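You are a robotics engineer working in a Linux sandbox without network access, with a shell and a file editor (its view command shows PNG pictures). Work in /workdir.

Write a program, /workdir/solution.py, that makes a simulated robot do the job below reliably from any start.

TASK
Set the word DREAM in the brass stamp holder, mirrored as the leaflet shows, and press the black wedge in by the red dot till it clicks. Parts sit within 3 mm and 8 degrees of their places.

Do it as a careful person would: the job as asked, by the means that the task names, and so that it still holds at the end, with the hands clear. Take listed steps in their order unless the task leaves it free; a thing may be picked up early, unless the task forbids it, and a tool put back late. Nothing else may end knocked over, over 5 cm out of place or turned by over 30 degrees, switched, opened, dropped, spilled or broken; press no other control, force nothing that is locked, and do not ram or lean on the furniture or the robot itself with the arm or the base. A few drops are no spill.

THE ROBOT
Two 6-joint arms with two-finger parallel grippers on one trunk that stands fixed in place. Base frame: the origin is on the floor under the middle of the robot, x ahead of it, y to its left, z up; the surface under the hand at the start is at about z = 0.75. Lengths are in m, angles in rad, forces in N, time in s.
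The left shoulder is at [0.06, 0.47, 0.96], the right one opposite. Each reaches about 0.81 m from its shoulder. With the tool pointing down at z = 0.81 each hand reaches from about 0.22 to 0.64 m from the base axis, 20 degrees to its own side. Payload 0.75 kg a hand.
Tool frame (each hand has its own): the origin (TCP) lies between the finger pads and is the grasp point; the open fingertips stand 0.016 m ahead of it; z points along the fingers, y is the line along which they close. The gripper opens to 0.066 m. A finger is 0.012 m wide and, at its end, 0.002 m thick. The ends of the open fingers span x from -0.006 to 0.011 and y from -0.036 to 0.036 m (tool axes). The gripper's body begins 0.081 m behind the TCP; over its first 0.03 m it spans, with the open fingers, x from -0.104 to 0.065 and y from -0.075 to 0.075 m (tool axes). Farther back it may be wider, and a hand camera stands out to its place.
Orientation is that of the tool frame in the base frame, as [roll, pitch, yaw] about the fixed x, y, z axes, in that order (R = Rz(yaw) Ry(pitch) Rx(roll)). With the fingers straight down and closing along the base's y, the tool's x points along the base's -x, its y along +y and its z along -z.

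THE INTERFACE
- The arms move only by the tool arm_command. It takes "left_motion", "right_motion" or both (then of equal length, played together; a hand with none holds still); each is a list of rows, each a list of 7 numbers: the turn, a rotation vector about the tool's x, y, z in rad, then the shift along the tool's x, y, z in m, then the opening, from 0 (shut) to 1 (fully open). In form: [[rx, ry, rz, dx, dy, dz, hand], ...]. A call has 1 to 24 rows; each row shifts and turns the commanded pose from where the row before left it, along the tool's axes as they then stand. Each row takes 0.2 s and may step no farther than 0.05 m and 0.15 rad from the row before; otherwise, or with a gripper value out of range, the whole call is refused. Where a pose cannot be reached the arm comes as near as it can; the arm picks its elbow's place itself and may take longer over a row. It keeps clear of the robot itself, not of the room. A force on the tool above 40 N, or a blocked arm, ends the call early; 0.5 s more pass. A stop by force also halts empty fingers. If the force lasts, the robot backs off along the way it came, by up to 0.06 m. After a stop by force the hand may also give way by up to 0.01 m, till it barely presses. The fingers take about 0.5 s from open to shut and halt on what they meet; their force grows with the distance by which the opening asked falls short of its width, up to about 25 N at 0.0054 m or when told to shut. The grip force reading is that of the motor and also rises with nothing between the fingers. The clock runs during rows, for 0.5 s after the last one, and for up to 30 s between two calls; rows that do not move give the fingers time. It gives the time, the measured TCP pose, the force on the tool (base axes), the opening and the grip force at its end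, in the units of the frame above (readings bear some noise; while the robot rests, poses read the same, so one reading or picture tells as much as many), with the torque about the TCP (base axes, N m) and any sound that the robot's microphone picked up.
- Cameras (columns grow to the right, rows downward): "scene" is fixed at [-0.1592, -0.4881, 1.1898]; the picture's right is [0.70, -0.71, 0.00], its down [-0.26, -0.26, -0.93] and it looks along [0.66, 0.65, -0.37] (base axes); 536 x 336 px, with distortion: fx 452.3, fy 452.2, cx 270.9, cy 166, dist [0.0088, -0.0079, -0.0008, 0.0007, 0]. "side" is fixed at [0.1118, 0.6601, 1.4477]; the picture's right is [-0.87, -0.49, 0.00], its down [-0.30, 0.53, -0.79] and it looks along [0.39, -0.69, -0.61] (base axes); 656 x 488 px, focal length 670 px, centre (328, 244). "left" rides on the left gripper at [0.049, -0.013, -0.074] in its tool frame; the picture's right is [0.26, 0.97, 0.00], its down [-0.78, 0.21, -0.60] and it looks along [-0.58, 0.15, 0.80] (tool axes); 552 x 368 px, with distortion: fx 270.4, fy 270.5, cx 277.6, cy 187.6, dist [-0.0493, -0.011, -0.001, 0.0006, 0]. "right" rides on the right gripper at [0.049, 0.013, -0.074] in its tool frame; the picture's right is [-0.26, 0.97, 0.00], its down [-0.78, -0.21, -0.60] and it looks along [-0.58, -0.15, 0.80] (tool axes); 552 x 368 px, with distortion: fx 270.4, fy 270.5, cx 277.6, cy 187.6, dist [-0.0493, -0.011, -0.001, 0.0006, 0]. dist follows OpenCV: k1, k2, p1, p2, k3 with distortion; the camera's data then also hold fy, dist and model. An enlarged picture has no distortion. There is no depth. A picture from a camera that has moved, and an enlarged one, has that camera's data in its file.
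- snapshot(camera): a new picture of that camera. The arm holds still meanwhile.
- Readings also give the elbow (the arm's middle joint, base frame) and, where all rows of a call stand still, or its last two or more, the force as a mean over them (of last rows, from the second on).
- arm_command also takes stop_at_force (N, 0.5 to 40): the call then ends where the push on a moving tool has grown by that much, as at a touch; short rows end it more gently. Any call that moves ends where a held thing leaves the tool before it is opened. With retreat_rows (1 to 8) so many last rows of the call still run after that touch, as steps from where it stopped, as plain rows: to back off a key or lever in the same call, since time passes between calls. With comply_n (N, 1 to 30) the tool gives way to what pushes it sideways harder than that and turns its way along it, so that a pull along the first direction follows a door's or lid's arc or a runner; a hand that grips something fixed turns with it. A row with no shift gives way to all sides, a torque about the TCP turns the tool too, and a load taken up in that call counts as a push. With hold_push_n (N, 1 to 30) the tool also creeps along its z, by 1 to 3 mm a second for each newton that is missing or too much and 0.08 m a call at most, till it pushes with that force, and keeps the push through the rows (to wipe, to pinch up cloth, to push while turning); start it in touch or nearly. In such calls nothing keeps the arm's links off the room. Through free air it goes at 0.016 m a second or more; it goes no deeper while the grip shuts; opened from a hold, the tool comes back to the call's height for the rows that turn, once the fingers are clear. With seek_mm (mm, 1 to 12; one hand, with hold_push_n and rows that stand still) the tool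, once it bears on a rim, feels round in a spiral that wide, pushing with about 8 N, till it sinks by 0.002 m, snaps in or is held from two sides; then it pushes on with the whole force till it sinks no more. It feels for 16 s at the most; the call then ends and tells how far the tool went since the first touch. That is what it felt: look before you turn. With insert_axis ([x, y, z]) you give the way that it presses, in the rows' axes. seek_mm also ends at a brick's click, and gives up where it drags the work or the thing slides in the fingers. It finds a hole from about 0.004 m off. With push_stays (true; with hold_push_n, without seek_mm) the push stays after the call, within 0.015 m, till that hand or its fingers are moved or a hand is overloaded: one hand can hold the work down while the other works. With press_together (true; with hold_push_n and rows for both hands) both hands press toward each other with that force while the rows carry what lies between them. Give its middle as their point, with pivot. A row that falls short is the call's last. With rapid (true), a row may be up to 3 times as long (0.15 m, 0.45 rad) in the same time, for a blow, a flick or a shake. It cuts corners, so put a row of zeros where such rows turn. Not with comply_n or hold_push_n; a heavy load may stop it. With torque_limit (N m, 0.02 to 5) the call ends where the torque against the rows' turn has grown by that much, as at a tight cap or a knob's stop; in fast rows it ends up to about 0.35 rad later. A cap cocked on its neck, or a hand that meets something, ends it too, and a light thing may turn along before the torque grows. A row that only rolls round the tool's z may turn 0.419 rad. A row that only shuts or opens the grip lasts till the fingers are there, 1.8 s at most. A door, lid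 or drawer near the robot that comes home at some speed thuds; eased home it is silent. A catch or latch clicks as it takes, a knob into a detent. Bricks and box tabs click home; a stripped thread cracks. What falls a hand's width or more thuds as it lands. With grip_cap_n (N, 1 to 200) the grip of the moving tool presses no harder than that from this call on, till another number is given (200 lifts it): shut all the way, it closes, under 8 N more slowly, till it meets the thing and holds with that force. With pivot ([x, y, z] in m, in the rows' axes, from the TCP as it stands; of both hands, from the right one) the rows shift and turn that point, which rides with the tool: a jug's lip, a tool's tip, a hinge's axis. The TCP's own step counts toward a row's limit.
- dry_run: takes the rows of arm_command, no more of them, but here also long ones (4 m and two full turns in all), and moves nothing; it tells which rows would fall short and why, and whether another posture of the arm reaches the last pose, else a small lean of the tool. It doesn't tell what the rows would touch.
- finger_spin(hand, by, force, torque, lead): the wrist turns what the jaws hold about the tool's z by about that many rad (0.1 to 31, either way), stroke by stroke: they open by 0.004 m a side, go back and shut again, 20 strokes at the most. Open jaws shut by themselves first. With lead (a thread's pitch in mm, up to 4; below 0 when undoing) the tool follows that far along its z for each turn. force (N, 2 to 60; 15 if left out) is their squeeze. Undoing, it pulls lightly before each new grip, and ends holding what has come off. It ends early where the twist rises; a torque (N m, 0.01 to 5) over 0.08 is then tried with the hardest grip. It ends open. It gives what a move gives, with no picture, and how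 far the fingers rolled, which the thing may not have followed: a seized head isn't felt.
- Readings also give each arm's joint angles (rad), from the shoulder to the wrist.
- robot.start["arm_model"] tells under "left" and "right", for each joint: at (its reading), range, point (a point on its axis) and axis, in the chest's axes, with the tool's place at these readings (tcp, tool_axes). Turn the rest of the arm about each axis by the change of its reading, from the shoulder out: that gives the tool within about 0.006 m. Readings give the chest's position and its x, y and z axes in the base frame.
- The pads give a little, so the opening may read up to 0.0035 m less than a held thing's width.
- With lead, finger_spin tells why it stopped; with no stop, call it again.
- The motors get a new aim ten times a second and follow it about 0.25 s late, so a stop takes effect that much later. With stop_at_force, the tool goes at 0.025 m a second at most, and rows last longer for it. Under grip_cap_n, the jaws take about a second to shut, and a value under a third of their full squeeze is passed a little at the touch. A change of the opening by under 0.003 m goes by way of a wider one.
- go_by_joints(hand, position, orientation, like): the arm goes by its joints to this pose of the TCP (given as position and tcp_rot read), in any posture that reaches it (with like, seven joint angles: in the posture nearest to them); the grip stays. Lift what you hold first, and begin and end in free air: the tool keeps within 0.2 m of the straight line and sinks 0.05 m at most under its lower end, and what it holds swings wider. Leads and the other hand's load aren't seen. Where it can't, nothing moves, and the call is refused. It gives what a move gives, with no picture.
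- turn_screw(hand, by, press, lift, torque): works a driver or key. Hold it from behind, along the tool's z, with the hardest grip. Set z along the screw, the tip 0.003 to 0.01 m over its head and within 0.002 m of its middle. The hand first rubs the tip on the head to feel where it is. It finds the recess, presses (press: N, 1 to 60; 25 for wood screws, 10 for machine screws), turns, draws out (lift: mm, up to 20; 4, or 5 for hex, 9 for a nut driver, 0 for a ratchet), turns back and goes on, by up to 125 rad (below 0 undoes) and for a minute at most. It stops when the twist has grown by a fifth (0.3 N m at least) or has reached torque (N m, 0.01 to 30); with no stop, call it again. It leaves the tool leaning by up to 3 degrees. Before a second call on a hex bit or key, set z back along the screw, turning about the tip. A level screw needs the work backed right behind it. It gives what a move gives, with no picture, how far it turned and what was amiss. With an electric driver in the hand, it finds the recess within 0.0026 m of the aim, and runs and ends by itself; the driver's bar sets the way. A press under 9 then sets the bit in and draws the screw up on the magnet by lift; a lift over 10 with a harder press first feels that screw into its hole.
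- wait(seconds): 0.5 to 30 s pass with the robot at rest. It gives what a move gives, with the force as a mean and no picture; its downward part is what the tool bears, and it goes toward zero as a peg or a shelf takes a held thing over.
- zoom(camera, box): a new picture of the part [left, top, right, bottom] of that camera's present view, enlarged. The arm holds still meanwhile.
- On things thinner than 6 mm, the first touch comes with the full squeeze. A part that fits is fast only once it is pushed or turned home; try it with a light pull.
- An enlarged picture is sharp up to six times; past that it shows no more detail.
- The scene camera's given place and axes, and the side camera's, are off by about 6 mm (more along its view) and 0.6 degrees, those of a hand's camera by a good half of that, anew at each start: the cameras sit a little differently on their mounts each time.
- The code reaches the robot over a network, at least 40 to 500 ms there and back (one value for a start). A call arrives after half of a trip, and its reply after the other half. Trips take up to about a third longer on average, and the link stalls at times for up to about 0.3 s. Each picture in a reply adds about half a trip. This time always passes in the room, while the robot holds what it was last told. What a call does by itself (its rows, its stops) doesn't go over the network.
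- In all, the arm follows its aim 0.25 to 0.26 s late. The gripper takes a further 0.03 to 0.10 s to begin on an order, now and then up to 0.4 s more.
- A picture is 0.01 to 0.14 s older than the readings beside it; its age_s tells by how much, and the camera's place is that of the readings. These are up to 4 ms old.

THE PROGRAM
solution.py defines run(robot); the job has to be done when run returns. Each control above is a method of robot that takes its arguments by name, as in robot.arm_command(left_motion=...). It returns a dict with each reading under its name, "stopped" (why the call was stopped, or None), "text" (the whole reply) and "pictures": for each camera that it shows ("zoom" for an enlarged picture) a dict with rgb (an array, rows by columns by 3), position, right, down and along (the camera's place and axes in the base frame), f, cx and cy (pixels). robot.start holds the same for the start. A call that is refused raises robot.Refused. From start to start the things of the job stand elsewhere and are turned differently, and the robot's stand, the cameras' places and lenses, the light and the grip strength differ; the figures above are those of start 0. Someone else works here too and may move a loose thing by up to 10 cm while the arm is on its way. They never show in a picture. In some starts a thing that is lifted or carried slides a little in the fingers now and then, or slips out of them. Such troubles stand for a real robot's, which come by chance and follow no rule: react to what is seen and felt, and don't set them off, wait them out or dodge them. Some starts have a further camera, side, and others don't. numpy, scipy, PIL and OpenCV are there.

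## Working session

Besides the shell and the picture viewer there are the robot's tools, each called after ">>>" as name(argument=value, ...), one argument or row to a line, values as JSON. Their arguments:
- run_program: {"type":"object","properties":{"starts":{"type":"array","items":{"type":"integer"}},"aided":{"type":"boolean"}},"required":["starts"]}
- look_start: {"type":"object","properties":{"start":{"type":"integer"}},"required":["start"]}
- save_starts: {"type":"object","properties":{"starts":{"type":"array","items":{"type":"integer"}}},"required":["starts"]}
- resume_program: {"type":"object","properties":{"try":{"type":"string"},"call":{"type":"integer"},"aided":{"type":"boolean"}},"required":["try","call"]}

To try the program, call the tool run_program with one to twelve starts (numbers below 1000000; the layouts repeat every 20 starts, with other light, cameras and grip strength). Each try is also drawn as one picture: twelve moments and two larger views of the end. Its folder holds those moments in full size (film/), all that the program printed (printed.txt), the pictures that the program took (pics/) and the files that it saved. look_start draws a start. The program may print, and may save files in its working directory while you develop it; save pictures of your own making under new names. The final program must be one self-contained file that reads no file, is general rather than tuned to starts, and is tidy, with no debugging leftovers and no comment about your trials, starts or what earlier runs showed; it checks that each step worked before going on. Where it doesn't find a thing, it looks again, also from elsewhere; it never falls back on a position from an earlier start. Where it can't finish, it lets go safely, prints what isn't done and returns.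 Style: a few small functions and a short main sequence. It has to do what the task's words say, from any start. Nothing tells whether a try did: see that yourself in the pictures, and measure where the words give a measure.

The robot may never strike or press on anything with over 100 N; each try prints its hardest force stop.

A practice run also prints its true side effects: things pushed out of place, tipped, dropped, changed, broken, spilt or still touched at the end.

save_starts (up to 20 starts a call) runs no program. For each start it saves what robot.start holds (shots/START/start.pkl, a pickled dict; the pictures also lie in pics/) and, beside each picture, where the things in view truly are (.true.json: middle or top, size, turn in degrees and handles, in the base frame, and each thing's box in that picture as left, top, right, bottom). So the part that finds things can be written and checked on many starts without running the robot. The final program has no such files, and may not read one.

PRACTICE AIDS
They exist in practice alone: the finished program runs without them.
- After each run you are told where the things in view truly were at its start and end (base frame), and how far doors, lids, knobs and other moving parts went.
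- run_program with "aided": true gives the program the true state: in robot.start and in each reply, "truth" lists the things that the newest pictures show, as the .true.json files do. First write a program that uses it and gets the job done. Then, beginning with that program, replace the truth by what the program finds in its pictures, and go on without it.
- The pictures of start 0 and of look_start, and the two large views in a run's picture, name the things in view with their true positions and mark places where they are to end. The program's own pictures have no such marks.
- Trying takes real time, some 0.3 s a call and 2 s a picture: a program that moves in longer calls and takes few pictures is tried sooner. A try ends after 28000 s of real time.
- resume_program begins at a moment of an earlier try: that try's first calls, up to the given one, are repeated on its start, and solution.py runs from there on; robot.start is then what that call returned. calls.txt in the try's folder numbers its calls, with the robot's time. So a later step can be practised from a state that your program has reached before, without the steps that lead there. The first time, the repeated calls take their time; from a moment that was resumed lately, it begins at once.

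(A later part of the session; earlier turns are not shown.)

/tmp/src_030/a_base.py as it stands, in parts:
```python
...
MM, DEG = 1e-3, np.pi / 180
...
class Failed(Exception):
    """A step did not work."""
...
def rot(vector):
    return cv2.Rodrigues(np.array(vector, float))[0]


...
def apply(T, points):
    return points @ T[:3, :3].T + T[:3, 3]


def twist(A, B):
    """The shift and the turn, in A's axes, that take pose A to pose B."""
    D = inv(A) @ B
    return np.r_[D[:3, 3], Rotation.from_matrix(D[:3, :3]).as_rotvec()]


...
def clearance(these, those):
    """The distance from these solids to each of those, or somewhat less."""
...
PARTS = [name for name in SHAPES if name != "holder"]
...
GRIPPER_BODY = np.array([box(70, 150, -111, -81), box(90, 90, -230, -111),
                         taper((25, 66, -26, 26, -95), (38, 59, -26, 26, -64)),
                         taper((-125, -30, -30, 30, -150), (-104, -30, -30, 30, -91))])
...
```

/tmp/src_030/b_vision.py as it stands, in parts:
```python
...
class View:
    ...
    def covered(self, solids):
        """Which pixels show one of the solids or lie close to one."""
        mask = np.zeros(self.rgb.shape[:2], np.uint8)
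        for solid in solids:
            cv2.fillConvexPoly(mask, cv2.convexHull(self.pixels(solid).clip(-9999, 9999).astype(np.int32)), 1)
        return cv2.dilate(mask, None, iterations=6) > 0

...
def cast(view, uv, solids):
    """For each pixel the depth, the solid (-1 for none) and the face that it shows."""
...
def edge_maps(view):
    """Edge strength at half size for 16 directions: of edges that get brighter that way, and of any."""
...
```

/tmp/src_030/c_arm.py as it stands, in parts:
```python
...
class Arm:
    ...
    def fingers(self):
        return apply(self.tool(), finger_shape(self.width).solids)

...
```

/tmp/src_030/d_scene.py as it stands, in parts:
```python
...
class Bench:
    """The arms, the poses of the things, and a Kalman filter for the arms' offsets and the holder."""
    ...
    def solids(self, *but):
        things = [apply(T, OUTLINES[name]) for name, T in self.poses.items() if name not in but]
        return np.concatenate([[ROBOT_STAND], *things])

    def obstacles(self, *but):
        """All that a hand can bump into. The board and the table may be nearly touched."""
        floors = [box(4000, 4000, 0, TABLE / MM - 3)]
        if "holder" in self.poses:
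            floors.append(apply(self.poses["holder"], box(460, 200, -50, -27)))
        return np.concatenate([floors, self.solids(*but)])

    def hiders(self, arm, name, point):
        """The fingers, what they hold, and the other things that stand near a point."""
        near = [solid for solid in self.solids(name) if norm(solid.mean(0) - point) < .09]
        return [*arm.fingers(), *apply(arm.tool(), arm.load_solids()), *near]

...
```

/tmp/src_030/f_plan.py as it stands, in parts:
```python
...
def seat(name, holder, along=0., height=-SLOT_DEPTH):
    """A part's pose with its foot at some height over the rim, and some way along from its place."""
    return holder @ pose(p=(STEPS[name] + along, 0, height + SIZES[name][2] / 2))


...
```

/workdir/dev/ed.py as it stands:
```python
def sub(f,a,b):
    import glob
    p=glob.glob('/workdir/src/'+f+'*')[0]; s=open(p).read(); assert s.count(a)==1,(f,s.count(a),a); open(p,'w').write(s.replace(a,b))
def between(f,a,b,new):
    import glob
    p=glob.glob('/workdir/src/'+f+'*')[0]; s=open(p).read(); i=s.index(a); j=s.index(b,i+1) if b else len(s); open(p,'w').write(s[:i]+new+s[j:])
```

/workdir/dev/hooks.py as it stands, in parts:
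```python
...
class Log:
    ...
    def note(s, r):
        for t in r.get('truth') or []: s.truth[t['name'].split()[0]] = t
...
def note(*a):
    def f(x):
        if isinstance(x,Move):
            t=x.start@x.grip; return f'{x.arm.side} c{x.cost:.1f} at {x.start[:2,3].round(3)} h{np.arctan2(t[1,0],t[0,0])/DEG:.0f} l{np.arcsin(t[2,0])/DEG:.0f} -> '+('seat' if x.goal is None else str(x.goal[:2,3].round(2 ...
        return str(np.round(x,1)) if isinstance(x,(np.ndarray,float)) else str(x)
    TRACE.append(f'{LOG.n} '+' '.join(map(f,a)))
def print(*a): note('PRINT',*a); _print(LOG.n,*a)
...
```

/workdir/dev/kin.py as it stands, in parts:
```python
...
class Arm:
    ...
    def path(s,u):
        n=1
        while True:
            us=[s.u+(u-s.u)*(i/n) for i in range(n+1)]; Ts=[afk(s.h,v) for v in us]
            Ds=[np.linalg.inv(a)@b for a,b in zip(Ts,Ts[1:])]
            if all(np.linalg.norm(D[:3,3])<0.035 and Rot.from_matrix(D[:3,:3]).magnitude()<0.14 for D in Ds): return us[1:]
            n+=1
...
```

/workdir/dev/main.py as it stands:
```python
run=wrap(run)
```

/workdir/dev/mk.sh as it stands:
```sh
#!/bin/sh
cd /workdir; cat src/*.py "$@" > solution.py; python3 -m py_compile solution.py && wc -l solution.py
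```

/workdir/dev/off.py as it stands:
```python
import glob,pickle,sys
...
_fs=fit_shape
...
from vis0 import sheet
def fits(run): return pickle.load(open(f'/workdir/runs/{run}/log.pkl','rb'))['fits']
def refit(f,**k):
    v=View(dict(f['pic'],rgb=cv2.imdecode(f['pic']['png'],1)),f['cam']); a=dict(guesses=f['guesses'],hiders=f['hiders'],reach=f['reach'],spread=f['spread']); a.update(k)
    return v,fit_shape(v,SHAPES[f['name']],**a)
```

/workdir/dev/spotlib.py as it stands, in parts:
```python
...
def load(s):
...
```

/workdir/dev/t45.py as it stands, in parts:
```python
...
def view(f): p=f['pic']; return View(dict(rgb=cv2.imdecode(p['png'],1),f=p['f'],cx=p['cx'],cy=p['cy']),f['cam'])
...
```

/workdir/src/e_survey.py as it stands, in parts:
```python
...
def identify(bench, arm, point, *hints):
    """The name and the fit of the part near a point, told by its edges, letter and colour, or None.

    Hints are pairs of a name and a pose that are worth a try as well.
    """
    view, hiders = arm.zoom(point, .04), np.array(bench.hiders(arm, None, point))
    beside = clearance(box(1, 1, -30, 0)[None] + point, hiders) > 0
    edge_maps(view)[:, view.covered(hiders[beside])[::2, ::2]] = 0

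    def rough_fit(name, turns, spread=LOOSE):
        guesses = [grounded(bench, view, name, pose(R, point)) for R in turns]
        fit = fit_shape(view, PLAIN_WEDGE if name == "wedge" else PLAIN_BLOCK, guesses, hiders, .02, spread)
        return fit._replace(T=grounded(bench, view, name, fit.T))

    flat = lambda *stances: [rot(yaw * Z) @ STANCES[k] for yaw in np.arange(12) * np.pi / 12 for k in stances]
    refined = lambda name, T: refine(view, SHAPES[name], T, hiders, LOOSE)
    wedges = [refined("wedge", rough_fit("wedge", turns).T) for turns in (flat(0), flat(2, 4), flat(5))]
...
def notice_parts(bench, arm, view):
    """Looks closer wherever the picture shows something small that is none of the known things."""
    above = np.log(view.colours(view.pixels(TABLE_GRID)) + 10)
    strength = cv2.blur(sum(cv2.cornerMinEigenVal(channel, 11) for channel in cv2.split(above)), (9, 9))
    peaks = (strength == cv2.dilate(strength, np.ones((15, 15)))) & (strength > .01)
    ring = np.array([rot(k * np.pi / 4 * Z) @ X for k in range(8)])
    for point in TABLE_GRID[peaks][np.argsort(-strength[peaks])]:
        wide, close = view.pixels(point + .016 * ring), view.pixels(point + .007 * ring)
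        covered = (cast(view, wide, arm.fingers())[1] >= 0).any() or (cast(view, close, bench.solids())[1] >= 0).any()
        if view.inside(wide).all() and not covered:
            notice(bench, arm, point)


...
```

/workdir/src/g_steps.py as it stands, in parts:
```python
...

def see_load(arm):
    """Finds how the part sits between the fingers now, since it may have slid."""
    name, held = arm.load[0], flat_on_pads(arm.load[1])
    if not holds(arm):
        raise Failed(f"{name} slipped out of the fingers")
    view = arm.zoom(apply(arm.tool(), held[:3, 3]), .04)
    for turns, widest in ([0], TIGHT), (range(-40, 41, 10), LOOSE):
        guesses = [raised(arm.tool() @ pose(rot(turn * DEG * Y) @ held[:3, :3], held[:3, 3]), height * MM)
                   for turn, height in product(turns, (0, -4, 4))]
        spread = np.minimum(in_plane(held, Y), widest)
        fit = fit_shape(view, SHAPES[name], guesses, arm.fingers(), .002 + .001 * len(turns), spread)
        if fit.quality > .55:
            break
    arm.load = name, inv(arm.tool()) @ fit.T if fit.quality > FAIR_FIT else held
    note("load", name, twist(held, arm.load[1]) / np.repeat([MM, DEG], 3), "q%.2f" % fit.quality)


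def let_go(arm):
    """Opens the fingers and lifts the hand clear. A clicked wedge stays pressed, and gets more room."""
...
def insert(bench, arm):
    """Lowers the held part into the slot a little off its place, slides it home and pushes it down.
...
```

View /workdir/view/m.png

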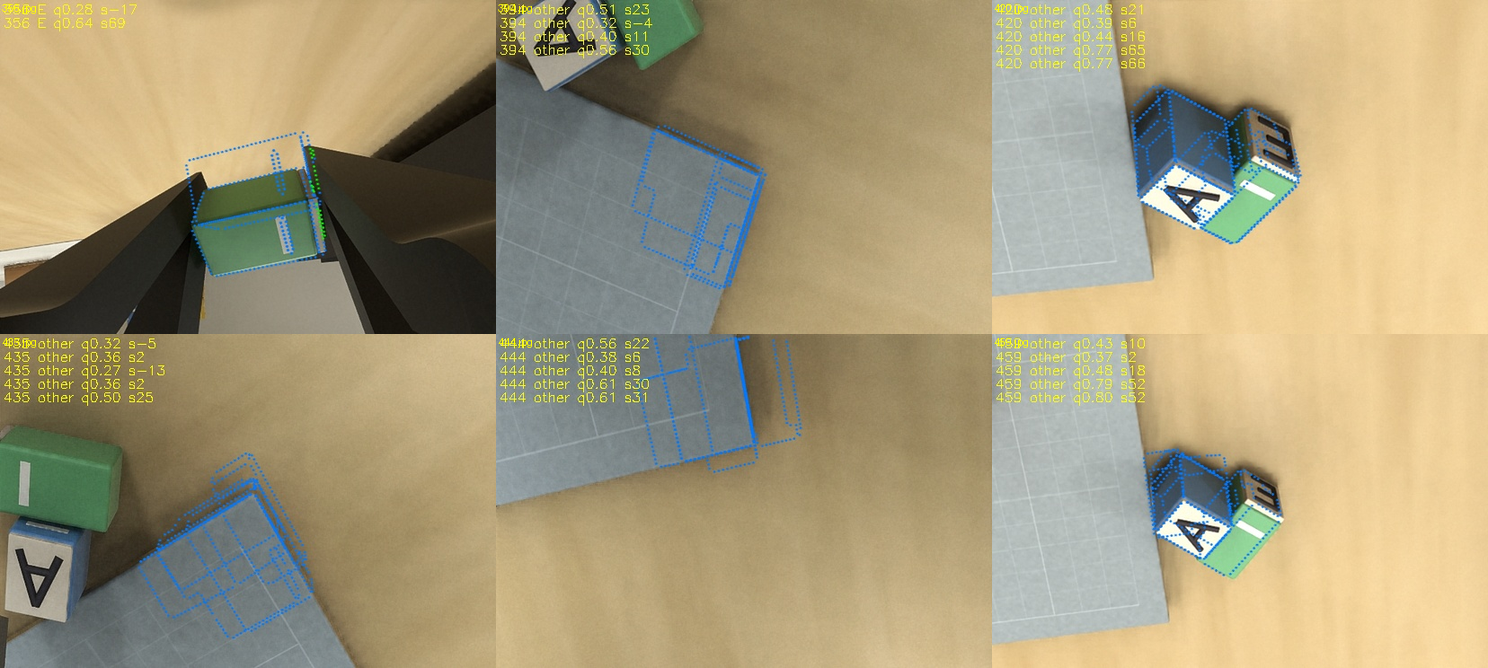

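```bash
cd /workdir && cat dev/t47.py; echo ------; cat dev/t28.py; ls runs/032_start67/pics | sed -n '1,3p;200,206p'
```

```text
# false alarms of identify on the holder while a part is lost
import sys; sys.path.insert(0,'dev')
from t45 import *
import off
from multiprocessing import Pool
cv2.setNumThreads(1)
def run_id(f,lost,done,hints=(),H=None,point=None):
    v=view(f); H=holder_of(f) if H is None else H; B=Bench(Rb); B.poses={'holder':H,**{k:seat(k,H) for k in done}}; B.done=list(done); B.lost=lost; A=B.left
    A.zoom=lambda *a:v; B.hiders=lambda *a:f['hiders']; out=[]; off.note=lambda *a:out.append(a)
    r=identify(B,A,point,*hints); return r,out[-1]
def job(a):
    f,lost=a; H=holder_of(f); x=apply(inv(H),f['guesses'][0][:3,3])[0]
    r,o=run_id(f,lost,'DR',point=apply(H,np.array([np.clip(x,-.04,.04),0,.005])))
    return (f['n'],lost,r[0],round(o[2]),o[3],(apply(inv(H),r[1].T[:3,3])/MM).round()) if r[0] else None
if __name__=='__main__':
    F=[f for f in fits('026_start62') if len(f['guesses'])==36 and holder_of(f) is not None and abs(apply(inv(holder_of(f)),f['guesses'][0][:3,3])[1])<.015 and f['n']>190][:96:2]
    print(len(F))
    with Pool(2) as P:
        for o in P.map(job,[(f,l) for f in F for l in ('R','wedge')]):
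            if o: print(*o)
------
from spotlib import *
from multiprocessing import Pool
cv2.setNumThreads(1)
def job(o):
    B,A,v=bench_for(o); t=time.process_time()
    r=identify(B,A,o["point"]); return (r[0],r[1] and r[1].T),time.process_time()-t
al=[]; seen=set(); hard={(118,16),(119,16),(116,63),(116,79),(118,39),(103,64),(106,72),(112,35),(112,51),(114,34),(116,34),(117,61),(119,33),(118,64),(118,5),(112,56)}
for s in STARTS:
    for k,o in enumerate(load(s)):
        o['key']=(s,k); key=(s,o['side'],o['spin'],o['label'] or k); n=o['label']
        if (s,k) not in hard:
            if o['strength']<(.01 if n else .005) or key in seen or (n and not o['lying'][n] and (k%4 or n in 'PFK')): continue
        seen.add(key); al.append(o)
print(len(al))
with Pool(2) as P: out=P.map(job,al,4)
print('t',np.mean([o[1] for o in out])); bad=[]; cap={}
for o,((n,T),_) in zip(al,out):
    ok=n==o['label']; B,A,v=bench_for(o); e=ang=0
    if ok and n:
        G=B.resting(n,T); e=norm((G-o['true'][n])[:3,3])/MM; ang=norm(twist(o['true'][n],G)[3:])/DEG
        if n=='wedge': ang=min(ang,abs(180-ang))
        ok=e<14 and ((stance(G)[0]!=2) if o['lying'][n] else ang<8)
        if o['lying'][n]: cap.setdefault((o['s'],n),[]).append('%d%+d:%d'%(*stance(G),np.arctan2(G[1,2],G[0,2])/DEG))
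    if not ok:
        print(o['key'],o['label'],'->',n,'e%.0f a%.0f'%(e,ang),'%.3f'%o['strength'],end='; ')
        im=overlay(v,SHAPES[n],T,[]) if n else v.rgb; bad.append(cv2.resize(im,(300,200),interpolation=cv2.INTER_AREA))
print()
for k,c in cap.items(): print(k,*c)
bad=bad[:20]; bad+=[bad[0]*0]*(-len(bad)%5)
cv2.imwrite('view/a.png',np.vstack([np.hstack(bad[k:k+5]) for k in range(0,len(bad),5)])[...,::-1])
000_left.json
000_left.png
000_right.json
265_zoom.png
266_zoom.json
266_zoom.png
267_zoom.json
267_zoom.png
273_zoom.json
273_zoom.png
```

```bash
cd /workdir && cat dev/t45.py | head -30; cat dev/off.py; python3 - <<'E'
import sys; sys.path.insert(0,'dev')
from ed import *
sub('e_','''    edge_maps(view)[:, view.covered(hiders[beside])[::2, ::2]] = 0
''','''    edge_maps(view)[:, view.covered([*hiders[beside], *bench.hiders(arm, "holder", point)])[::2, ::2]] = 0
''')
sub('e_','''    ring = np.array([rot(k * np.pi / 4 * Z) @ X for k in range(8)])
''','''    ring = np.array([rot(k * np.pi / 4 * Z) @ X for k in range(8)])
    skipped = PARTS if bench.lost else []    # a lost part may lie right against another
''')
sub('e_','''        covered = (cast(view, wide, arm.fingers())[1] >= 0).any() or (cast(view, close, bench.solids())[1] >= 0).any()
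''','''        covered = (cast(view, wide, arm.fingers())[1] >= 0).any() or (cast(view, close, bench.solids(*skipped))[1] >= 0).any()
''')
E
```

```text
import sys,time; sys.path.insert(0,'dev')
from off import *
def view(f): p=f['pic']; return View(dict(rgb=cv2.imdecode(p['png'],1),f=p['f'],cx=p['cx'],cy=p['cy']),f['cam'])
def holder_of(f):
    for s in f['hiders']:
        e=[s[4]-s[0],s[2]-s[0],s[1]-s[0]]
        if np.allclose(norm(e,axis=1),(.112,.039,.024),atol=1e-4): return pose(np.transpose([x/norm(x) for x in e]),s.mean(0)+.012*Z)
class Rb: start=pickle.load(open('shots/0/start.pkl','rb'))
if __name__=='__main__':
  for run,ns,name in ('028_start65',[100,139],'D'),('028_start70',[455,456,487],'M'):
    for n in ns:
        f=[f for f in fits(run) if f['n']==n and len(f['guesses'])==500][0]; v=view(f); H=holder_of(f); h=np.array(f['hiders'])
        isH=np.array([abs(s[:,2].min()-.758)<1e-4 and norm(s.mean(0)[:2]-H[:2,3])<1e-3 for s in h])
        real=np.concatenate([h[~isH],apply(H,SHAPES['holder'].solids)])
        for hh in h,real:
            b=fit_shape(v,PLAIN_BLOCK,f['guesses'],hh,.02,f['spread']); e=max((refine(v,SHAPES[name],b.T@t,hh,LOOSE) for t in HALF_TURNS),key=Fit.score)
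            print(n,'q%.2f q%.2f s%.0f'%(b.quality,e.quality,e.score()),(apply(inv(H),e.T[:3,3])/MM).round(),e.T[2,:3].round(2),end=' | ')
        hf=fit_shape(v,SHAPES['holder'],[H],[*h[~isH],*apply(e.T,OUTLINES[name])],.012,LOOSE); print('holder q%.2f'%hf.quality,fmt(twist(H,hf.T)),(apply(inv(hf.T),e.T[:3,3])/MM).round())
  B=Bench(Rb); B.poses={'holder':H,'M':e.T,**{k:seat(k,H) for k in 'DREA'}}; B.done=list('DREA'); print((inv(H)@e.T).round(3))
  for G in grips('M'),ENDWAYS_GRIPS,SHALLOW_GRIPS:
    c=grip_costs(B.arms,'M',e.T,G,B.obstacles('M')); print(len(c),sorted(round(x,1) for x in c.values())[:5])
  print(plan(B,'M').cost)
import glob,pickle,sys
exec(''.join(open(f).read() for f in sorted(glob.glob(__import__('os').environ.get('SRC','/workdir/src')+'/*.py'))))
_fs=fit_shape
exec(open('/workdir/dev/hooks.py').read()); fit_shape=_fs; print=_print; Bench.learn=_learn; note=lambda *a:0; find_leaflet=_fl; plan=_plan; identify=_identify
from vis0 import sheet
def fits(run): return pickle.load(open(f'/workdir/runs/{run}/log.pkl','rb'))['fits']
def refit(f,**k):
    v=View(dict(f['pic'],rgb=cv2.imdecode(f['pic']['png'],1)),f['cam']); a=dict(guesses=f['guesses'],hiders=f['hiders'],reach=f['reach'],spread=f['spread']); a.update(k)
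    return v,fit_shape(v,SHAPES[f['name']],**a)
```

```bash
cd /workdir && cat > dev/t49.py <<'E'
# a lost part right against a known one
import sys; sys.path.insert(0,'dev')
from t45 import *
import off
from multiprocessing import Pool
cv2.setNumThreads(1)
L=pickle.load(open('runs/032_start67/log.pkl','rb'))
def job(st):
    f=[f for f in L['fits'] if f['n']==st['n']][0]; v=view(f); B=Bench(Rb); B.poses=dict(st['poses']); B.done=st['done']; B.lost='E'
    B.poses['A']=st['result'][1]
    A=B.left if st['side']=='left' else B.right
    A.q,A.offsets,A.width,A.mount=st['q'],st['offsets'],st['width'],st['mount']; A.zoom=lambda *a:v; out=[]; off.note=lambda *a:out.append(a)
    t=time.process_time(); r=identify(B,A,st['point']); return st['n'],r[0],out[-1][1:],round(time.process_time()-t,1)
def other(st):
    f=[f for f in L['fits'] if f['n']==st['n']][0]; v=view(f); B=Bench(Rb); B.poses=dict(st['poses']); B.done=st['done']; B.lost='E'
    B.poses[st['result'][0]]=st['result'][1]
    A=B.left if st['side']=='left' else B.right
    A.q,A.offsets,A.width,A.mount=st['q'],st['offsets'],st['width'],st['mount']; A.zoom=lambda *a:v; out=[]; off.note=lambda *a:out.append(a)
    r=identify(B,A,st['point']); return st['n'],st['result'][0],r[0],round(out[-1][2]),out[-1][3]
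if __name__=='__main__':
    S=[s for s in L['states'] if s['kind']=='id' and s['n']>370 and s['result'][0]]
    with Pool(2) as P:
        for o in P.map(job,[s for s in S if s['result'][0]=='A']): print(*o)
        for o in P.map(other,[s for s in S if s['result'][0]!='A'][:12]): print(*o)
E
python3 dev/t49.py
```

```text
420 E ('E', np.float64(85.33948826620558), 'q0.69', np.True_, array([370.71581767,  85.21218799, 763.90820242])) 3.6
459 E ('E', np.float64(67.89712488744047), 'q0.70', np.True_, array([369.42199926,  85.4304695 , 762.63311535])) 3.3
535 E ('E', np.float64(85.129821276298), 'q0.69', np.True_, array([372.22365713,  83.65326263, 761.76501426])) 3.6
574 E ('E', np.float64(67.51637322800553), 'q0.70', np.True_, array([372.04384467,  85.39326748, 762.18357498])) 3.1
647 E ('E', np.float64(87.73398783528562), 'q0.70', np.True_, array([371.89182313,  83.78188393, 761.41753568])) 3.6
687 E ('E', np.float64(64.9562566382108), 'q0.69', np.True_, array([374.05168653,  84.51153621, 761.43111344])) 3.4
414 K None -16 q0.23
415 P None 7 q0.37
416 F None -32 q0.22
417 M None -22 q0.20
427 wedge None -23 q0.27
453 K None 10 q0.45
454 P None -3 q0.34
455 F None -141 q0.34
456 M None -7 q0.25
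466 wedge None -45 q0.16
529 K None -15 q0.24
530 F None -33 q0.22
```

```bash
cd /workdir && python3 - <<'E'
import sys; sys.path.insert(0,'dev')
from off import *
L=pickle.load(open('runs/032_start67/log.pkl','rb'))['log']
for i in range(349,365):
    n,k,r=L[i]
    if n!='zoom': print(i+1,n,len(k.get('right_motion',[])),np.round(r['right_position'],3),np.round(np.degrees(r['right_tcp_rot'])),r['right_finger_gap'],r['right_contact_force'],r.get('heard'))
    else: print(i+1,n)
E
```

```text
350 arm_command 4 [ 0.502 -0.113  0.799] [-180.   -9.   91.] 0.0581 [-1.6, -1.2, 1.3] None
351 arm_command 4 [ 0.503 -0.115  0.8  ] [-180.   -9.   90.] 0.0292 [-2.3, -2.5, 1.7] None
352 arm_command 5 [ 0.502 -0.115  0.837] [-179.   -9.   91.] 0.0292 [0.2, 0.0, -2.3] None
353 go_by_joints 0 [ 0.503 -0.114  0.836] [-179.   -9.   90.] 0.0292 [0.0, 0.6, 0.7] None
354 arm_command 24 [0.352 0.07  0.843] [ 150.   32. -122.] 0.0292 [-0.2, 0.3, 1.6] None
355 arm_command 8 [0.314 0.105 0.82 ] [-177.   48.  -71.] 0.0292 [-2.1, -4.0, 1.5] None
356 zoom
357 arm_command 8 [0.332 0.13  0.81 ] [-165.   86.  -58.] 0.0292 [-5.3, -16.6, 28.8] None
358 arm_command 21 [0.331 0.13  0.81 ] [-151.   86.  -44.] 0.0292 [-0.2, -11.1, 32.4] None
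359 arm_command 22 [0.33 0.13 0.81] [-144.   85.  -38.] 0.0292 [3.2, -7.2, 34.4] None
360 arm_command 23 [0.33  0.13  0.809] [-139.   84.  -33.] 0.0292 [6.5, -2.1, 33.9] None
361 arm_command 7 [0.384 0.116 0.913] [-73.  83.  27.] 0.0292 [0.0, 0.3, -2.0] None
362 arm_command 4 [0.384 0.116 0.914] [-73.  83.  27.] 0.0411 [-0.5, 0.1, -1.4] thud
363 arm_command 10 [0.442 0.048 1.059] [-44.  76.  50.] 0.0411 [4.1, 4.1, -1.1] None
364 go_by_joints 0 [0.441 0.048 1.059] [-44.  76.  50.] 0.0411 [3.0, 3.7, -0.6] None
365 arm_command 24 [ 0.353 -0.246  1.056] [ 141.   20. -142.] 0.0411 [2.2, 0.6, 1.4] None
```

```bash
cd /workdir && python3 - <<'E'
import glob,re,numpy as np
v=[]
for f in sorted(glob.glob('runs/02[1-7]_*/trace.txt')):
    for l in open(f):
        w=l.replace('[',' ').replace(']',' ').split()
        if len(w)>8 and w[1]=='load':
            a=np.linalg.norm(list(map(float,w[6:9]))); v.append(a)
            if a>7: print(f[5:16],l.strip())
print(len(v),np.percentile(v,[50,90,99]))
E
python3 - <<'E'
import sys; sys.path.insert(0,'/workdir/dev')
from ed import *
sub('g_','''def see_load(arm):
    """Finds how the part sits between the fingers now, since it may have slid."""''','''def see_load(bench, arm, goal):
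    """Finds how the part sits between the fingers, since it may have slid, and that it can still go to its goal."""''')
sub('g_','''    note("load", name, twist(held, arm.load[1]) / np.repeat([MM, DEG], 3), "q%.2f" % fit.quality)
''','''    note("load", name, twist(held, arm.load[1]) / np.repeat([MM, DEG], 3), "q%.2f" % fit.quality)
    if clearance(apply(goal @ inv(arm.load[1]), GRIPPER_BODY), bench.obstacles()).min() < -3 * MM:
        raise Failed(f"{name} has turned too far in the fingers")
''')
sub('g_','''    see_load(arm)
    tool = goal''','''    see_load(bench, arm, goal)
    tool = goal''')
sub('g_','''    see_load(arm)
    holder = bench.learn''','''    see_load(bench, arm, seat(name, holder, height=0))
    holder = bench.learn''')
sub('g_','''        see_load(arm)
        holder = see_holder''','''        see_load(bench, arm, seat(name, holder, height=0))
        holder = see_holder''')
E
dev/mk.sh dev/hooks.py dev/main.py
```

```text
021_start33 528 load wedge [ 1.8 -0.1 -0.3  0.  -7.3 -0.1] q0.86
605 [0.4        0.94972277 4.79884871]
1352 solution.py
```

>>> run_program(
  starts=[72,73,74,75,76,77,78,79,80,81,82,83],
  aided=false,
)

```text
start 72: the program ran to its end; ended at 670 s after 322 calls; force stops 0; side effects: none; picture: runs/033_start72/film.png
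truly, at the start (base frame, m): pink letter block middle [0.568, -0.236, 0.773], turned -138.0 degrees; yellow letter block middle [0.426, -0.137, 0.773], turned -90.0 degrees; green letter block middle [0.635, 0.168, 0.758], turned 167.0 degrees; blue letter block middle [0.386, -0.086, 0.765], turned 177.0 degrees; purple letter block middle [0.342, -0.074, 0.765], turned -131.0 degrees; locking wedge middle [0.454, 0.023, 0.771], turned 17.0 degrees; orange letter block middle [0.46, 0.115, 0.773], turned -90.0 degrees; teal letter block middle [0.545, 0.175, 0.773], turned 90.0 degrees; brass stamp holder middle [0.505, -0.01, 0.77], turned -90.0 degrees; lettering board middle [0.505, -0.01, 0.757], turned -90.0 degrees; red letter block middle [0.545, -0.195, 0.773], turned -90.0 degrees; stamp leaflet middle [0.77, 0.003, 0.883], turned -101.0 degrees
truly, at the end (base frame, m): pink letter block middle [0.505, -0.048, 0.785], turned -90.0 degrees; yellow letter block middle [0.505, -0.032, 0.785], turned -90.0 degrees; green letter block middle [0.505, -0.016, 0.785], turned -90.0 degrees; blue letter block middle [0.506, 0.0, 0.785], turned -90.0 degrees; purple letter block middle [0.505, 0.016, 0.785], turned -90.0 degrees; locking wedge middle [0.506, 0.031, 0.784], turned -90.0 degrees; red letter block middle [0.545, -0.195, 0.773], turned -90.0 degrees; orange letter block middle [0.46, 0.115, 0.773], turned -90.0 degrees; teal letter block middle [0.545, 0.175, 0.773], turned 90.0 degrees
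127 Trying again: E is not between the fingers
318 SOUND ['heard: snap']
322 calls 322 cpu 106

start 73: the program ran to its end; ended at 470 s after 290 calls; force stops 0; side effects: none; picture: runs/033_start73/film.png
truly, at the start (base frame, m): pink letter block middle [0.601, -0.144, 0.773], turned -139.0 degrees; yellow letter block middle [0.542, -0.207, 0.773], turned -64.0 degrees; green letter block middle [0.427, -0.194, 0.773], turned 128.0 degrees; blue letter block middle [0.364, -0.178, 0.765], turned -152.0 degrees; purple letter block middle [0.349, 0.11, 0.765], turned 175.0 degrees; locking wedge middle [0.418, -0.02, 0.771], turned 61.0 degrees; orange letter block middle [0.46, 0.065, 0.773], turned -90.0 degrees; red letter block middle [0.545, -0.245, 0.773], turned -90.0 degrees; brass stamp holder middle [0.505, -0.06, 0.77], turned -90.0 degrees; teal letter block middle [0.545, 0.125, 0.773], turned 90.0 degrees; lettering board middle [0.505, -0.06, 0.757], turned -90.0 degrees
truly, at the end (base frame, m): pink letter block middle [0.505, -0.099, 0.785], turned -90.0 degrees; yellow letter block middle [0.506, -0.083, 0.785], turned -90.0 degrees; green letter block middle [0.505, -0.067, 0.785], turned -90.0 degrees; blue letter block middle [0.506, -0.051, 0.785], turned -90.0 degrees; purple letter block middle [0.506, -0.035, 0.785], turned -90.0 degrees; locking wedge middle [0.506, -0.019, 0.784], turned 90.0 degrees; red letter block middle [0.545, -0.245, 0.773], turned -90.0 degrees; slotted stand middle [0.505, 0.68, 0.76], turned -90.0 degrees; teal letter block middle [0.545, 0.125, 0.773], turned 90.0 degrees; orange letter block middle [0.46, 0.065, 0.773], turned -90.0 degrees
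286 SOUND ['heard: snap']
290 calls 290 cpu 64

start 74: the program ran to its end; ended at 679 s after 361 calls; force stops 0; side effects: none; picture: runs/033_start74/film.png
truly, at the start (base frame, m): pink letter block middle [0.438, 0.058, 0.765], turned -85.0 degrees; yellow letter block middle [0.461, -0.22, 0.773], turned 95.0 degrees; green letter block middle [0.431, 0.021, 0.765], turned -6.0 degrees; blue letter block middle [0.42, 0.112, 0.758], turned -18.0 degrees; purple letter block middle [0.602, 0.034, 0.773], turned -18.0 degrees; locking wedge middle [0.379, -0.129, 0.763], turned 28.0 degrees; orange letter block middle [0.51, 0.065, 0.773], turned -90.0 degrees; teal letter block middle [0.595, 0.125, 0.773], turned 90.0 degrees; brass stamp holder middle [0.555, -0.06, 0.77], turned -90.0 degrees; lettering board middle [0.555, -0.06, 0.757], turned -90.0 degrees; red letter block middle [0.595, -0.245, 0.773], turned -90.0 degrees
truly, at the end (base frame, m): pink letter block middle [0.556, -0.099, 0.785], turned -90.0 degrees; yellow letter block middle [0.556, -0.083, 0.785], turned -90.0 degrees; green letter block middle [0.555, -0.067, 0.785], turned -90.0 degrees; blue letter block middle [0.556, -0.051, 0.785], turned -90.0 degrees; purple letter block middle [0.555, -0.035, 0.785], turned -90.0 degrees; locking wedge middle [0.555, -0.019, 0.784], turned -90.0 degrees; red letter block middle [0.595, -0.245, 0.773], turned -90.0 degrees; slotted stand middle [0.555, 0.68, 0.76], turned -90.0 degrees
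357 SOUND ['heard: snap']
361 calls 361 cpu 107

start 75: the program ran to its end; ended at 606 s after 347 calls; force stops 0; side effects: none; picture: runs/033_start75/film.png
truly, at the start (base frame, m): pink letter block middle [0.39, -0.187, 0.765], turned -148.0 degrees; yellow letter block middle [0.377, -0.071, 0.765], turned 99.0 degrees; green letter block middle [0.515, -0.098, 0.773], turned -143.0 degrees; blue letter block middle [0.32, -0.024, 0.765], turned -93.0 degrees; purple letter block middle [0.433, -0.091, 0.773], turned -137.0 degrees; locking wedge middle [0.386, -0.024, 0.763], turned -146.0 degrees; orange letter block middle [0.46, 0.115, 0.773], turned -90.0 degrees; brass stamp holder middle [0.505, -0.01, 0.77], turned -90.0 degrees; lettering board middle [0.505, -0.01, 0.757], turned -90.0 degrees; teal letter block middle [0.545, 0.175, 0.773], turned 90.0 degrees; red letter block middle [0.545, -0.195, 0.773], turned -90.0 degrees
truly, at the end (base frame, m): pink letter block middle [0.506, -0.049, 0.785], turned -90.0 degrees; yellow letter block middle [0.506, -0.033, 0.785], turned -90.0 degrees; green letter block middle [0.506, -0.017, 0.785], turned -90.0 degrees; blue letter block middle [0.506, -0.001, 0.785], turned -90.0 degrees; purple letter block middle [0.506, 0.015, 0.785], turned -90.0 degrees; locking wedge middle [0.506, 0.031, 0.784], turned -90.0 degrees; red letter block middle [0.545, -0.195, 0.773], turned -90.0 degrees; orange letter block middle [0.46, 0.115, 0.773], turned -90.0 degrees; teal letter block middle [0.545, 0.175, 0.773], turned 90.0 degrees
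343 SOUND ['heard: snap']
347 calls 347 cpu 77

start 76: the program ran to its end; ended at 663 s after 351 calls; force stops 0; side effects: none; picture: runs/033_start76/film.png
truly, at the start (base frame, m): pink letter block middle [0.532, -0.26, 0.758], turned 4.0 degrees; yellow letter block middle [0.512, 0.21, 0.773], turned 59.0 degrees; green letter block middle [0.366, -0.229, 0.765], turned 34.0 degrees; blue letter block middle [0.55, -0.044, 0.773], turned -110.0 degrees; purple letter block middle [0.321, -0.07, 0.765], turned 39.0 degrees; locking wedge middle [0.375, 0.005, 0.763], turned -105.0 degrees; orange letter block middle [0.46, 0.115, 0.773], turned -90.0 degrees; brass stamp holder middle [0.505, -0.01, 0.77], turned -90.0 degrees; lettering board middle [0.505, -0.01, 0.757], turned -90.0 degrees; teal letter block middle [0.545, 0.175, 0.773], turned 90.0 degrees; red letter block middle [0.545, -0.195, 0.773], turned -90.0 degrees; stamp leaflet middle [0.777, 0.019, 0.883], turned -100.0 degrees
truly, at the end (base frame, m): pink letter block middle [0.506, -0.048, 0.785], turned -90.0 degrees; yellow letter block middle [0.505, -0.032, 0.785], turned -90.0 degrees; green letter block middle [0.505, -0.016, 0.785], turned -90.0 degrees; blue letter block middle [0.505, 0.0, 0.785], turned -90.0 degrees; purple letter block middle [0.505, 0.017, 0.785], turned -90.0 degrees; locking wedge middle [0.505, 0.032, 0.784], turned -90.0 degrees; red letter block middle [0.545, -0.195, 0.773], turned -90.0 degrees; orange letter block middle [0.46, 0.115, 0.773], turned -90.0 degrees; teal letter block middle [0.545, 0.175, 0.773], turned 90.0 degrees
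79 Trying again: D lies otherwise than it did
347 SOUND ['heard: snap']
351 calls 351 cpu 108

start 77: the program ran to its end; ended at 491 s after 285 calls; force stops 0; side effects: none; picture: runs/033_start77/film.png
truly, at the start (base frame, m): pink letter block middle [0.412, -0.209, 0.773], turned 127.0 degrees; yellow letter block middle [0.326, -0.095, 0.765], turned -102.0 degrees; green letter block middle [0.368, -0.045, 0.765], turned -99.0 degrees; blue letter block middle [0.517, 0.199, 0.765], turned -145.0 degrees; purple letter block middle [0.441, -0.158, 0.773], turned -164.0 degrees; locking wedge middle [0.388, -0.169, 0.756], turned 70.0 degrees; orange letter block middle [0.46, 0.015, 0.773], turned -90.0 degrees; teal letter block middle [0.545, 0.075, 0.773], turned 90.0 degrees; brass stamp holder middle [0.505, -0.11, 0.77], turned -90.0 degrees; lettering board middle [0.505, -0.11, 0.757], turned -90.0 degrees; red letter block middle [0.545, -0.295, 0.773], turned -90.0 degrees
truly, at the end (base frame, m): pink letter block middle [0.507, -0.145, 0.785], turned -90.0 degrees; yellow letter block middle [0.507, -0.129, 0.785], turned -90.0 degrees; green letter block middle [0.506, -0.113, 0.785], turned -90.0 degrees; blue letter block middle [0.506, -0.097, 0.785], turned -90.0 degrees; purple letter block middle [0.506, -0.078, 0.785], turned -90.0 degrees; locking wedge middle [0.506, -0.065, 0.784], turned 90.0 degrees; red letter block middle [0.546, -0.292, 0.773], turned -90.0 degrees; slotted stand middle [0.505, 0.63, 0.76], turned -90.0 degrees; brass stamp holder middle [0.507, -0.106, 0.77], turned -90.0 degrees; lettering board middle [0.507, -0.106, 0.757], turned -90.0 degrees
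244 Trying again: wedge is no longer where it was
281 SOUND ['heard: snap']
285 calls 285 cpu 80

start 78: the program ran to its end; ended at 729 s after 383 calls; force stops 0; side effects: none; picture: runs/033_start78/film.png
truly, at the start (base frame, m): pink letter block middle [0.357, -0.119, 0.765], turned 114.0 degrees; yellow letter block middle [0.624, -0.237, 0.758], turned -14.0 degrees; green letter block middle [0.359, -0.064, 0.765], turned 152.0 degrees; blue letter block middle [0.497, 0.145, 0.773], turned -108.0 degrees; purple letter block middle [0.304, 0.091, 0.765], turned 39.0 degrees; locking wedge middle [0.353, 0.087, 0.763], turned 100.0 degrees; red letter block middle [0.545, -0.245, 0.773], turned -90.0 degrees; orange letter block middle [0.46, 0.065, 0.773], turned -90.0 degrees; brass stamp holder middle [0.505, -0.06, 0.77], turned -90.0 degrees; lettering board middle [0.505, -0.06, 0.757], turned -90.0 degrees; teal letter block middle [0.545, 0.125, 0.773], turned 90.0 degrees
truly, at the end (base frame, m): pink letter block middle [0.505, -0.098, 0.785], turned -90.0 degrees; yellow letter block middle [0.505, -0.082, 0.785], turned -90.0 degrees; green letter block middle [0.505, -0.066, 0.785], turned -89.0 degrees; blue letter block middle [0.504, -0.05, 0.785], turned -89.0 degrees; purple letter block middle [0.504, -0.034, 0.785], turned -89.0 degrees; locking wedge middle [0.504, -0.019, 0.784], turned 91.0 degrees; red letter block middle [0.545, -0.245, 0.773], turned -90.0 degrees; slotted stand middle [0.505, 0.68, 0.76], turned -90.0 degrees; teal letter block middle [0.545, 0.125, 0.773], turned 90.0 degrees; orange letter block middle [0.46, 0.065, 0.773], turned -90.0 degrees
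89 Trying again: R lies otherwise than it did
96 Trying again: R lies otherwise than it did
124 Trying again: R lies otherwise than it did
379 SOUND ['heard: snap']
383 calls 383 cpu 145

start 79: the program ran to its end; ended at 635 s after 305 calls; force stops 0; side effects: none; picture: runs/033_start79/film.png
truly, at the start (base frame, m): pink letter block middle [0.346, -0.098, 0.765], turned 140.0 degrees; yellow letter block middle [0.6, -0.046, 0.773], turned -103.0 degrees; green letter block middle [0.372, -0.173, 0.76], turned -71.0 degrees; blue letter block middle [0.312, 0.099, 0.765], turned -91.0 degrees; purple letter block middle [0.348, -0.007, 0.765], turned -50.0 degrees; locking wedge middle [0.418, -0.092, 0.771], turned 6.0 degrees; orange letter block middle [0.46, 0.065, 0.773], turned -90.0 degrees; teal letter block middle [0.545, 0.125, 0.773], turned 90.0 degrees; brass stamp holder middle [0.505, -0.06, 0.77], turned -90.0 degrees; lettering board middle [0.505, -0.06, 0.757], turned -90.0 degrees; red letter block middle [0.545, -0.245, 0.773], turned -90.0 degrees
truly, at the end (base frame, m): pink letter block middle [0.506, -0.099, 0.785], turned -90.0 degrees; yellow letter block middle [0.506, -0.083, 0.785], turned -90.0 degrees; green letter block middle [0.506, -0.067, 0.785], turned -90.0 degrees; blue letter block middle [0.506, -0.051, 0.785], turned -90.0 degrees; purple letter block middle [0.505, -0.035, 0.785], turned -90.0 degrees; locking wedge middle [0.505, -0.019, 0.784], turned 90.0 degrees; red letter block middle [0.545, -0.245, 0.773], turned -90.0 degrees; slotted stand middle [0.505, 0.68, 0.76], turned -90.0 degrees; teal letter block middle [0.545, 0.125, 0.773], turned 90.0 degrees; orange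 letter block middle [0.46, 0.065, 0.773], turned -90.0 degrees
301 SOUND ['heard: snap']
305 calls 305 cpu 96

start 80: the program ran to its end; ended at 454 s after 262 calls; force stops 0; side effects: none; picture: runs/033_start80/film.png
truly, at the start (base frame, m): pink letter block middle [0.344, 0.025, 0.765], turned -82.0 degrees; yellow letter block middle [0.545, 0.279, 0.765], turned 24.0 degrees; green letter block middle [0.363, 0.096, 0.765], turned -74.0 degrees; blue letter block middle [0.349, -0.106, 0.765], turned -71.0 degrees; purple letter block middle [0.484, -0.105, 0.773], turned -45.0 degrees; locking wedge middle [0.415, -0.032, 0.771], turned -61.0 degrees; orange letter block middle [0.46, 0.115, 0.773], turned -90.0 degrees; teal letter block middle [0.545, 0.175, 0.773], turned 90.0 degrees; brass stamp holder middle [0.505, -0.01, 0.77], turned -90.0 degrees; lettering board middle [0.505, -0.01, 0.757], turned -90.0 degrees; red letter block middle [0.545, -0.195, 0.773], turned -90.0 degrees
truly, at the end (base frame, m): pink letter block middle [0.505, -0.049, 0.785], turned -90.0 degrees; yellow letter block middle [0.505, -0.033, 0.785], turned -90.0 degrees; green letter block middle [0.505, -0.017, 0.785], turned -90.0 degrees; blue letter block middle [0.505, -0.001, 0.785], turned -90.0 degrees; purple letter block middle [0.504, 0.015, 0.785], turned -90.0 degrees; locking wedge middle [0.505, 0.031, 0.784], turned -89.0 degrees; red letter block middle [0.545, -0.195, 0.773], turned -90.0 degrees; orange letter block middle [0.46, 0.115, 0.773], turned -90.0 degrees; teal letter block middle [0.545, 0.175, 0.773], turned 90.0 degrees
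258 SOUND ['heard: snap']
262 calls 262 cpu 61

start 81: the program ran to its end; ended at 753 s after 400 calls; force stops 0; side effects: none; picture: runs/033_start81/film.png
truly, at the start (base frame, m): pink letter block middle [0.452, -0.026, 0.773], turned 125.0 degrees; yellow letter block middle [0.562, 0.153, 0.765], turned -168.0 degrees; green letter block middle [0.437, -0.276, 0.773], turned -156.0 degrees; blue letter block middle [0.44, -0.134, 0.773], turned -35.0 degrees; purple letter block middle [0.539, 0.01, 0.773], turned -175.0 degrees; locking wedge middle [0.327, -0.206, 0.763], turned -148.0 degrees; orange letter block middle [0.46, 0.015, 0.773], turned -90.0 degrees; teal letter block middle [0.545, 0.075, 0.773], turned 90.0 degrees; brass stamp holder middle [0.505, -0.11, 0.77], turned -90.0 degrees; lettering board middle [0.505, -0.11, 0.757], turned -90.0 degrees; red letter block middle [0.545, -0.295, 0.773], turned -90.0 degrees
truly, at the end (base frame, m): pink letter block middle [0.505, -0.148, 0.785], turned -90.0 degrees; yellow letter block middle [0.505, -0.132, 0.785], turned -90.0 degrees; green letter block middle [0.505, -0.116, 0.785], turned -90.0 degrees; blue letter block middle [0.505, -0.1, 0.785], turned -90.0 degrees; purple letter block middle [0.505, -0.083, 0.785], turned -89.0 degrees; locking wedge middle [0.505, -0.069, 0.784], turned 91.0 degrees; red letter block middle [0.545, -0.295, 0.773], turned -90.0 degrees; slotted stand middle [0.505, 0.63, 0.76], turned -90.0 degrees; brass stamp holder middle [0.505, -0.109, 0.77], turned -90.0 degrees; lettering board middle [0.505, -0.11, 0.757], turned -90.0 degrees
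69 Trying again: stopped in row 6 (right hand): the held thing left the tool; the commanded pose is now the measured one
210 Trying again: E is not between the fingers
394 SOUND ['heard: snap']
395 SOUND ['heard: pop']
396 SOUND ['heard: snap']
400 calls 400 cpu 127

start 82: the program ran to its end; ended at 733 s after 417 calls; force stops 0; side effects: none; picture: runs/033_start82/film.png
truly, at the start (base frame, m): pink letter block middle [0.559, 0.086, 0.773], turned 36.0 degrees; yellow letter block middle [0.5, 0.168, 0.773], turned -90.0 degrees; green letter block middle [0.468, -0.344, 0.765], turned 13.0 degrees; blue letter block middle [0.316, 0.206, 0.765], turned 6.0 degrees; purple letter block middle [0.418, 0.085, 0.773], turned 130.0 degrees; locking wedge middle [0.41, 0.025, 0.771], turned -23.0 degrees; orange letter block middle [0.46, 0.065, 0.773], turned -90.0 degrees; teal letter block middle [0.545, 0.125, 0.773], turned 90.0 degrees; brass stamp holder middle [0.505, -0.06, 0.77], turned -90.0 degrees; lettering board middle [0.505, -0.06, 0.757], turned -90.0 degrees; red letter block middle [0.545, -0.245, 0.773], turned -90.0 degrees
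truly, at the end (base frame, m): pink letter block middle [0.505, -0.099, 0.785], turned -90.0 degrees; yellow letter block middle [0.504, -0.083, 0.785], turned -90.0 degrees; green letter block middle [0.505, -0.067, 0.785], turned -90.0 degrees; blue letter block middle [0.504, -0.051, 0.785], turned -90.0 degrees; purple letter block middle [0.504, -0.035, 0.785], turned -90.0 degrees; locking wedge middle [0.504, -0.019, 0.784], turned -89.0 degrees; red letter block middle [0.545, -0.245, 0.773], turned -90.0 degrees; slotted stand middle [0.505, 0.68, 0.76], turned -90.0 degrees; teal letter block middle [0.545, 0.125, 0.773], turned 90.0 degrees; orange letter block middle [0.46, 0.065, 0.773], turned -90.0 degrees
173 Trying again: E is not between the fingers
413 SOUND ['heard: snap']
417 calls 417 cpu 105

start 83: the program ran to its end; ended at 798 s after 411 calls; force stops 0; side effects: none; picture: runs/033_start83/film.png
truly, at the start (base frame, m): pink letter block middle [0.367, -0.182, 0.765], turned 64.0 degrees; yellow letter block middle [0.378, 0.061, 0.76], turned -100.0 degrees; green letter block middle [0.502, -0.26, 0.765], turned -96.0 degrees; blue letter block middle [0.636, 0.113, 0.765], turned 120.0 degrees; purple letter block middle [0.41, -0.124, 0.773], turned -124.0 degrees; locking wedge middle [0.322, -0.058, 0.763], turned -142.0 degrees; orange letter block middle [0.46, 0.115, 0.773], turned -90.0 degrees; brass stamp holder middle [0.505, -0.01, 0.77], turned -90.0 degrees; lettering board middle [0.505, -0.01, 0.757], turned -90.0 degrees; red letter block middle [0.545, -0.195, 0.773], turned -90.0 degrees; teal letter block middle [0.545, 0.175, 0.773], turned 90.0 degrees; stamp leaflet middle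 [0.785, 0.011, 0.883], turned -86.0 degrees
truly, at the end (base frame, m): pink letter block middle [0.505, -0.048, 0.785], turned -90.0 degrees; yellow letter block middle [0.505, -0.032, 0.785], turned -90.0 degrees; green letter block middle [0.505, -0.016, 0.785], turned -90.0 degrees; blue letter block middle [0.505, 0.0, 0.785], turned -92.0 degrees; purple letter block middle [0.505, 0.017, 0.785], turned -90.0 degrees; locking wedge middle [0.504, 0.031, 0.784], turned -90.0 degrees; red letter block middle [0.545, -0.195, 0.773], turned -90.0 degrees; orange letter block middle [0.46, 0.115, 0.773], turned -90.0 degrees; teal letter block middle [0.545, 0.175, 0.773], turned 90.0 degrees
91 Trying again: R lies otherwise than it did
407 SOUND ['heard: snap']
411 calls 411 cpu 134
```

```bash
cd /workdir && cp -r src /tmp/src_033 && python3 - <<'E'
import sys; sys.path.insert(0,'dev')
from off import *
for run,a,b in ('033_start81',386,399),('026_start71',None,None):
    L=pickle.load(open(f'runs/{run}/log.pkl','rb'))['log']
    if a is None: i=[k for k,x in enumerate(L) if x[2].get('heard')][0]; a,b=i-5,i+6
    print(run)
    for i in range(a,min(b,len(L))):
        n,k,r=L[i]
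        if n!='zoom':
            s='right' if 'right_motion' in k else 'left'
            print(i+1,n,s,len(k.get(s+'_motion',[])),np.round(np.array(r[s+'_position'])*1000,1),np.round(np.degrees(r[s+'_tcp_rot'])),r[s+'_finger_gap'],r[s+'_contact_force'],r.get('heard'))
E
grep -v " fit " runs/033_start81/trace.txt | tail -14; tail -12 runs/033_start81/printed.txt
```

```text
033_start81
387 arm_command right 6 [506.3 -80.2 819.7] [-176.  -14.   89.] 0.0267 [-3.4, -2.5, 0.8] None
388 arm_command right 3 [510.  -80.1 819.5] [-176.  -15.   89.] 0.0267 [-2.5, -1.6, 0.3] None
389 arm_command right 3 [507.7 -80.6 818.7] [-175.  -15.   89.] 0.0267 [0.1, 0.0, 1.3] None
390 arm_command right 4 [509.5 -80.3 816.2] [-176.  -16.   89.] 0.0267 [0.3, 0.8, 0.9] None
391 arm_command right 4 [508.6 -80.9 810.3] [-175.  -16.   89.] 0.0267 [-0.4, -0.1, 0.1] None
392 arm_command right 2 [509.3 -80.7 809.7] [-176.  -16.   89.] 0.0267 [-0.3, -0.5, 1.2] None
393 arm_command right 2 [509.4 -80.5 809.9] [-175.  -17.   89.] 0.0267 [-0.8, -0.5, 1.2] None
394 arm_command right 2 [509.4 -80.9 807.7] [-176.  -17.   89.] 0.0267 [0.6, 0.1, 3.0] snap
395 arm_command right 3 [508.8 -80.3 811.3] [-176.  -17.   89.] 0.0267 [4.1, 2.0, -2.3] pop
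396 arm_command right 3 [509.2 -80.5 807.6] [-176.  -17.   89.] 0.0267 [-3.0, -4.9, 3.5] snap
397 arm_command right 4 [506.4 -76.3 804.7] [-176.  -17.   89.] 0.0507 [1.3, 0.6, 0.8] None
398 arm_command right 8 [507.2 -85.1 868.7] [-176.  -17.   90.] 0.0507 [1.7, 1.4, -1.1] None
399 arm_command right 24 [ 416.6 -292.3 1002.7] [174.  -5. 145.] 0.0507 [2.7, 1.8, 0.3] None
026_start71
333 arm_command right 2 [508.6  19.9 827.4] [-177.  -37.   86.] 0.0268 [6.4, 5.7, -1.8] None
334 arm_command right 3 [507.   17.6 819.3] [-176.  -36.   85.] 0.0268 [-0.6, 1.0, 1.4] None
335 arm_command right 3 [509.3  17.8 822.9] [-177.  -37.   86.] 0.0268 [4.4, 3.8, -1.7] None
336 arm_command right 4 [510.7  19.1 819.2] [-178.  -37.   87.] 0.0268 [0.1, -0.2, 3.0] None
337 arm_command right 4 [506.5  17.4 810.4] [-176.  -36.   85.] 0.0268 [-2.2, -0.6, 2.3] None
338 arm_command right 3 [506.8  18.5 807.2] [-177.  -37.   86.] 0.0268 [0.0, -0.9, -0.5] snap
339 arm_command right 3 [506.7  18.3 807.5] [-177.  -37.   86.] 0.0268 [10.6, 9.5, -5.4] None
340 arm_command right 3 [504.6  18.5 811.2] [-176.  -37.   86.] 0.0268 [1.1, 0.4, -2.9] pop
341 arm_command right 2 [506.6  20.5 814.4] [-177.  -38.   85.] 0.0268 [5.3, 1.1, -2.2] None
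342 arm_command right 2 [505.4  20.5 814.6] [-177.  -37.   86.] 0.0268 [2.2, 1.3, -1.4] None
343 arm_command right 4 [506.6  20.1 810.8] [-178.  -37.   86.] 0.0268 [-0.7, -4.4, 4.5] None
370 identify wedge 142.2 q0.81 True [ 329.8 -200.1  762.6]
370 learn r wedge [ 329.6 -200.5  762.7] 2+1 32
372 identify A -39.6 q0.16 True [ 406.6 -302.8  760.8]
376 held wedge [-0.3 -0.7 -0.5  1.8  5.1 -3.9]
380 load wedge [ 0.1 -0.   1.2  0.2 -0.9 -0.1] q0.77
381 learn r holder [ 504.7 -104.4  783.2] 2+1 -89
385 load wedge [-0.1  0.7  1.1  0.3 -0.6 -0.3] q0.71
389 above wedge [ 0.7 -0.3  1.1]
391 in wedge [ 0.7  0.4 -7.4]
394 PRINT SOUND ['heard: snap']
395 PRINT SOUND ['heard: pop']
395 slid wedge [-0.4  0.2 -6.3]
396 PRINT SOUND ['heard: snap']
396 down wedge [ -0.1   0.7 -10. ]
69 Trying again: stopped in row 6 (right hand): the held thing left the tool; the commanded pose is now the measured one
210 Trying again: E is not between the fingers
394 SOUND ['heard: snap']
395 SOUND ['heard: pop']
396 SOUND ['heard: snap']
400 calls 400 cpu 127
```

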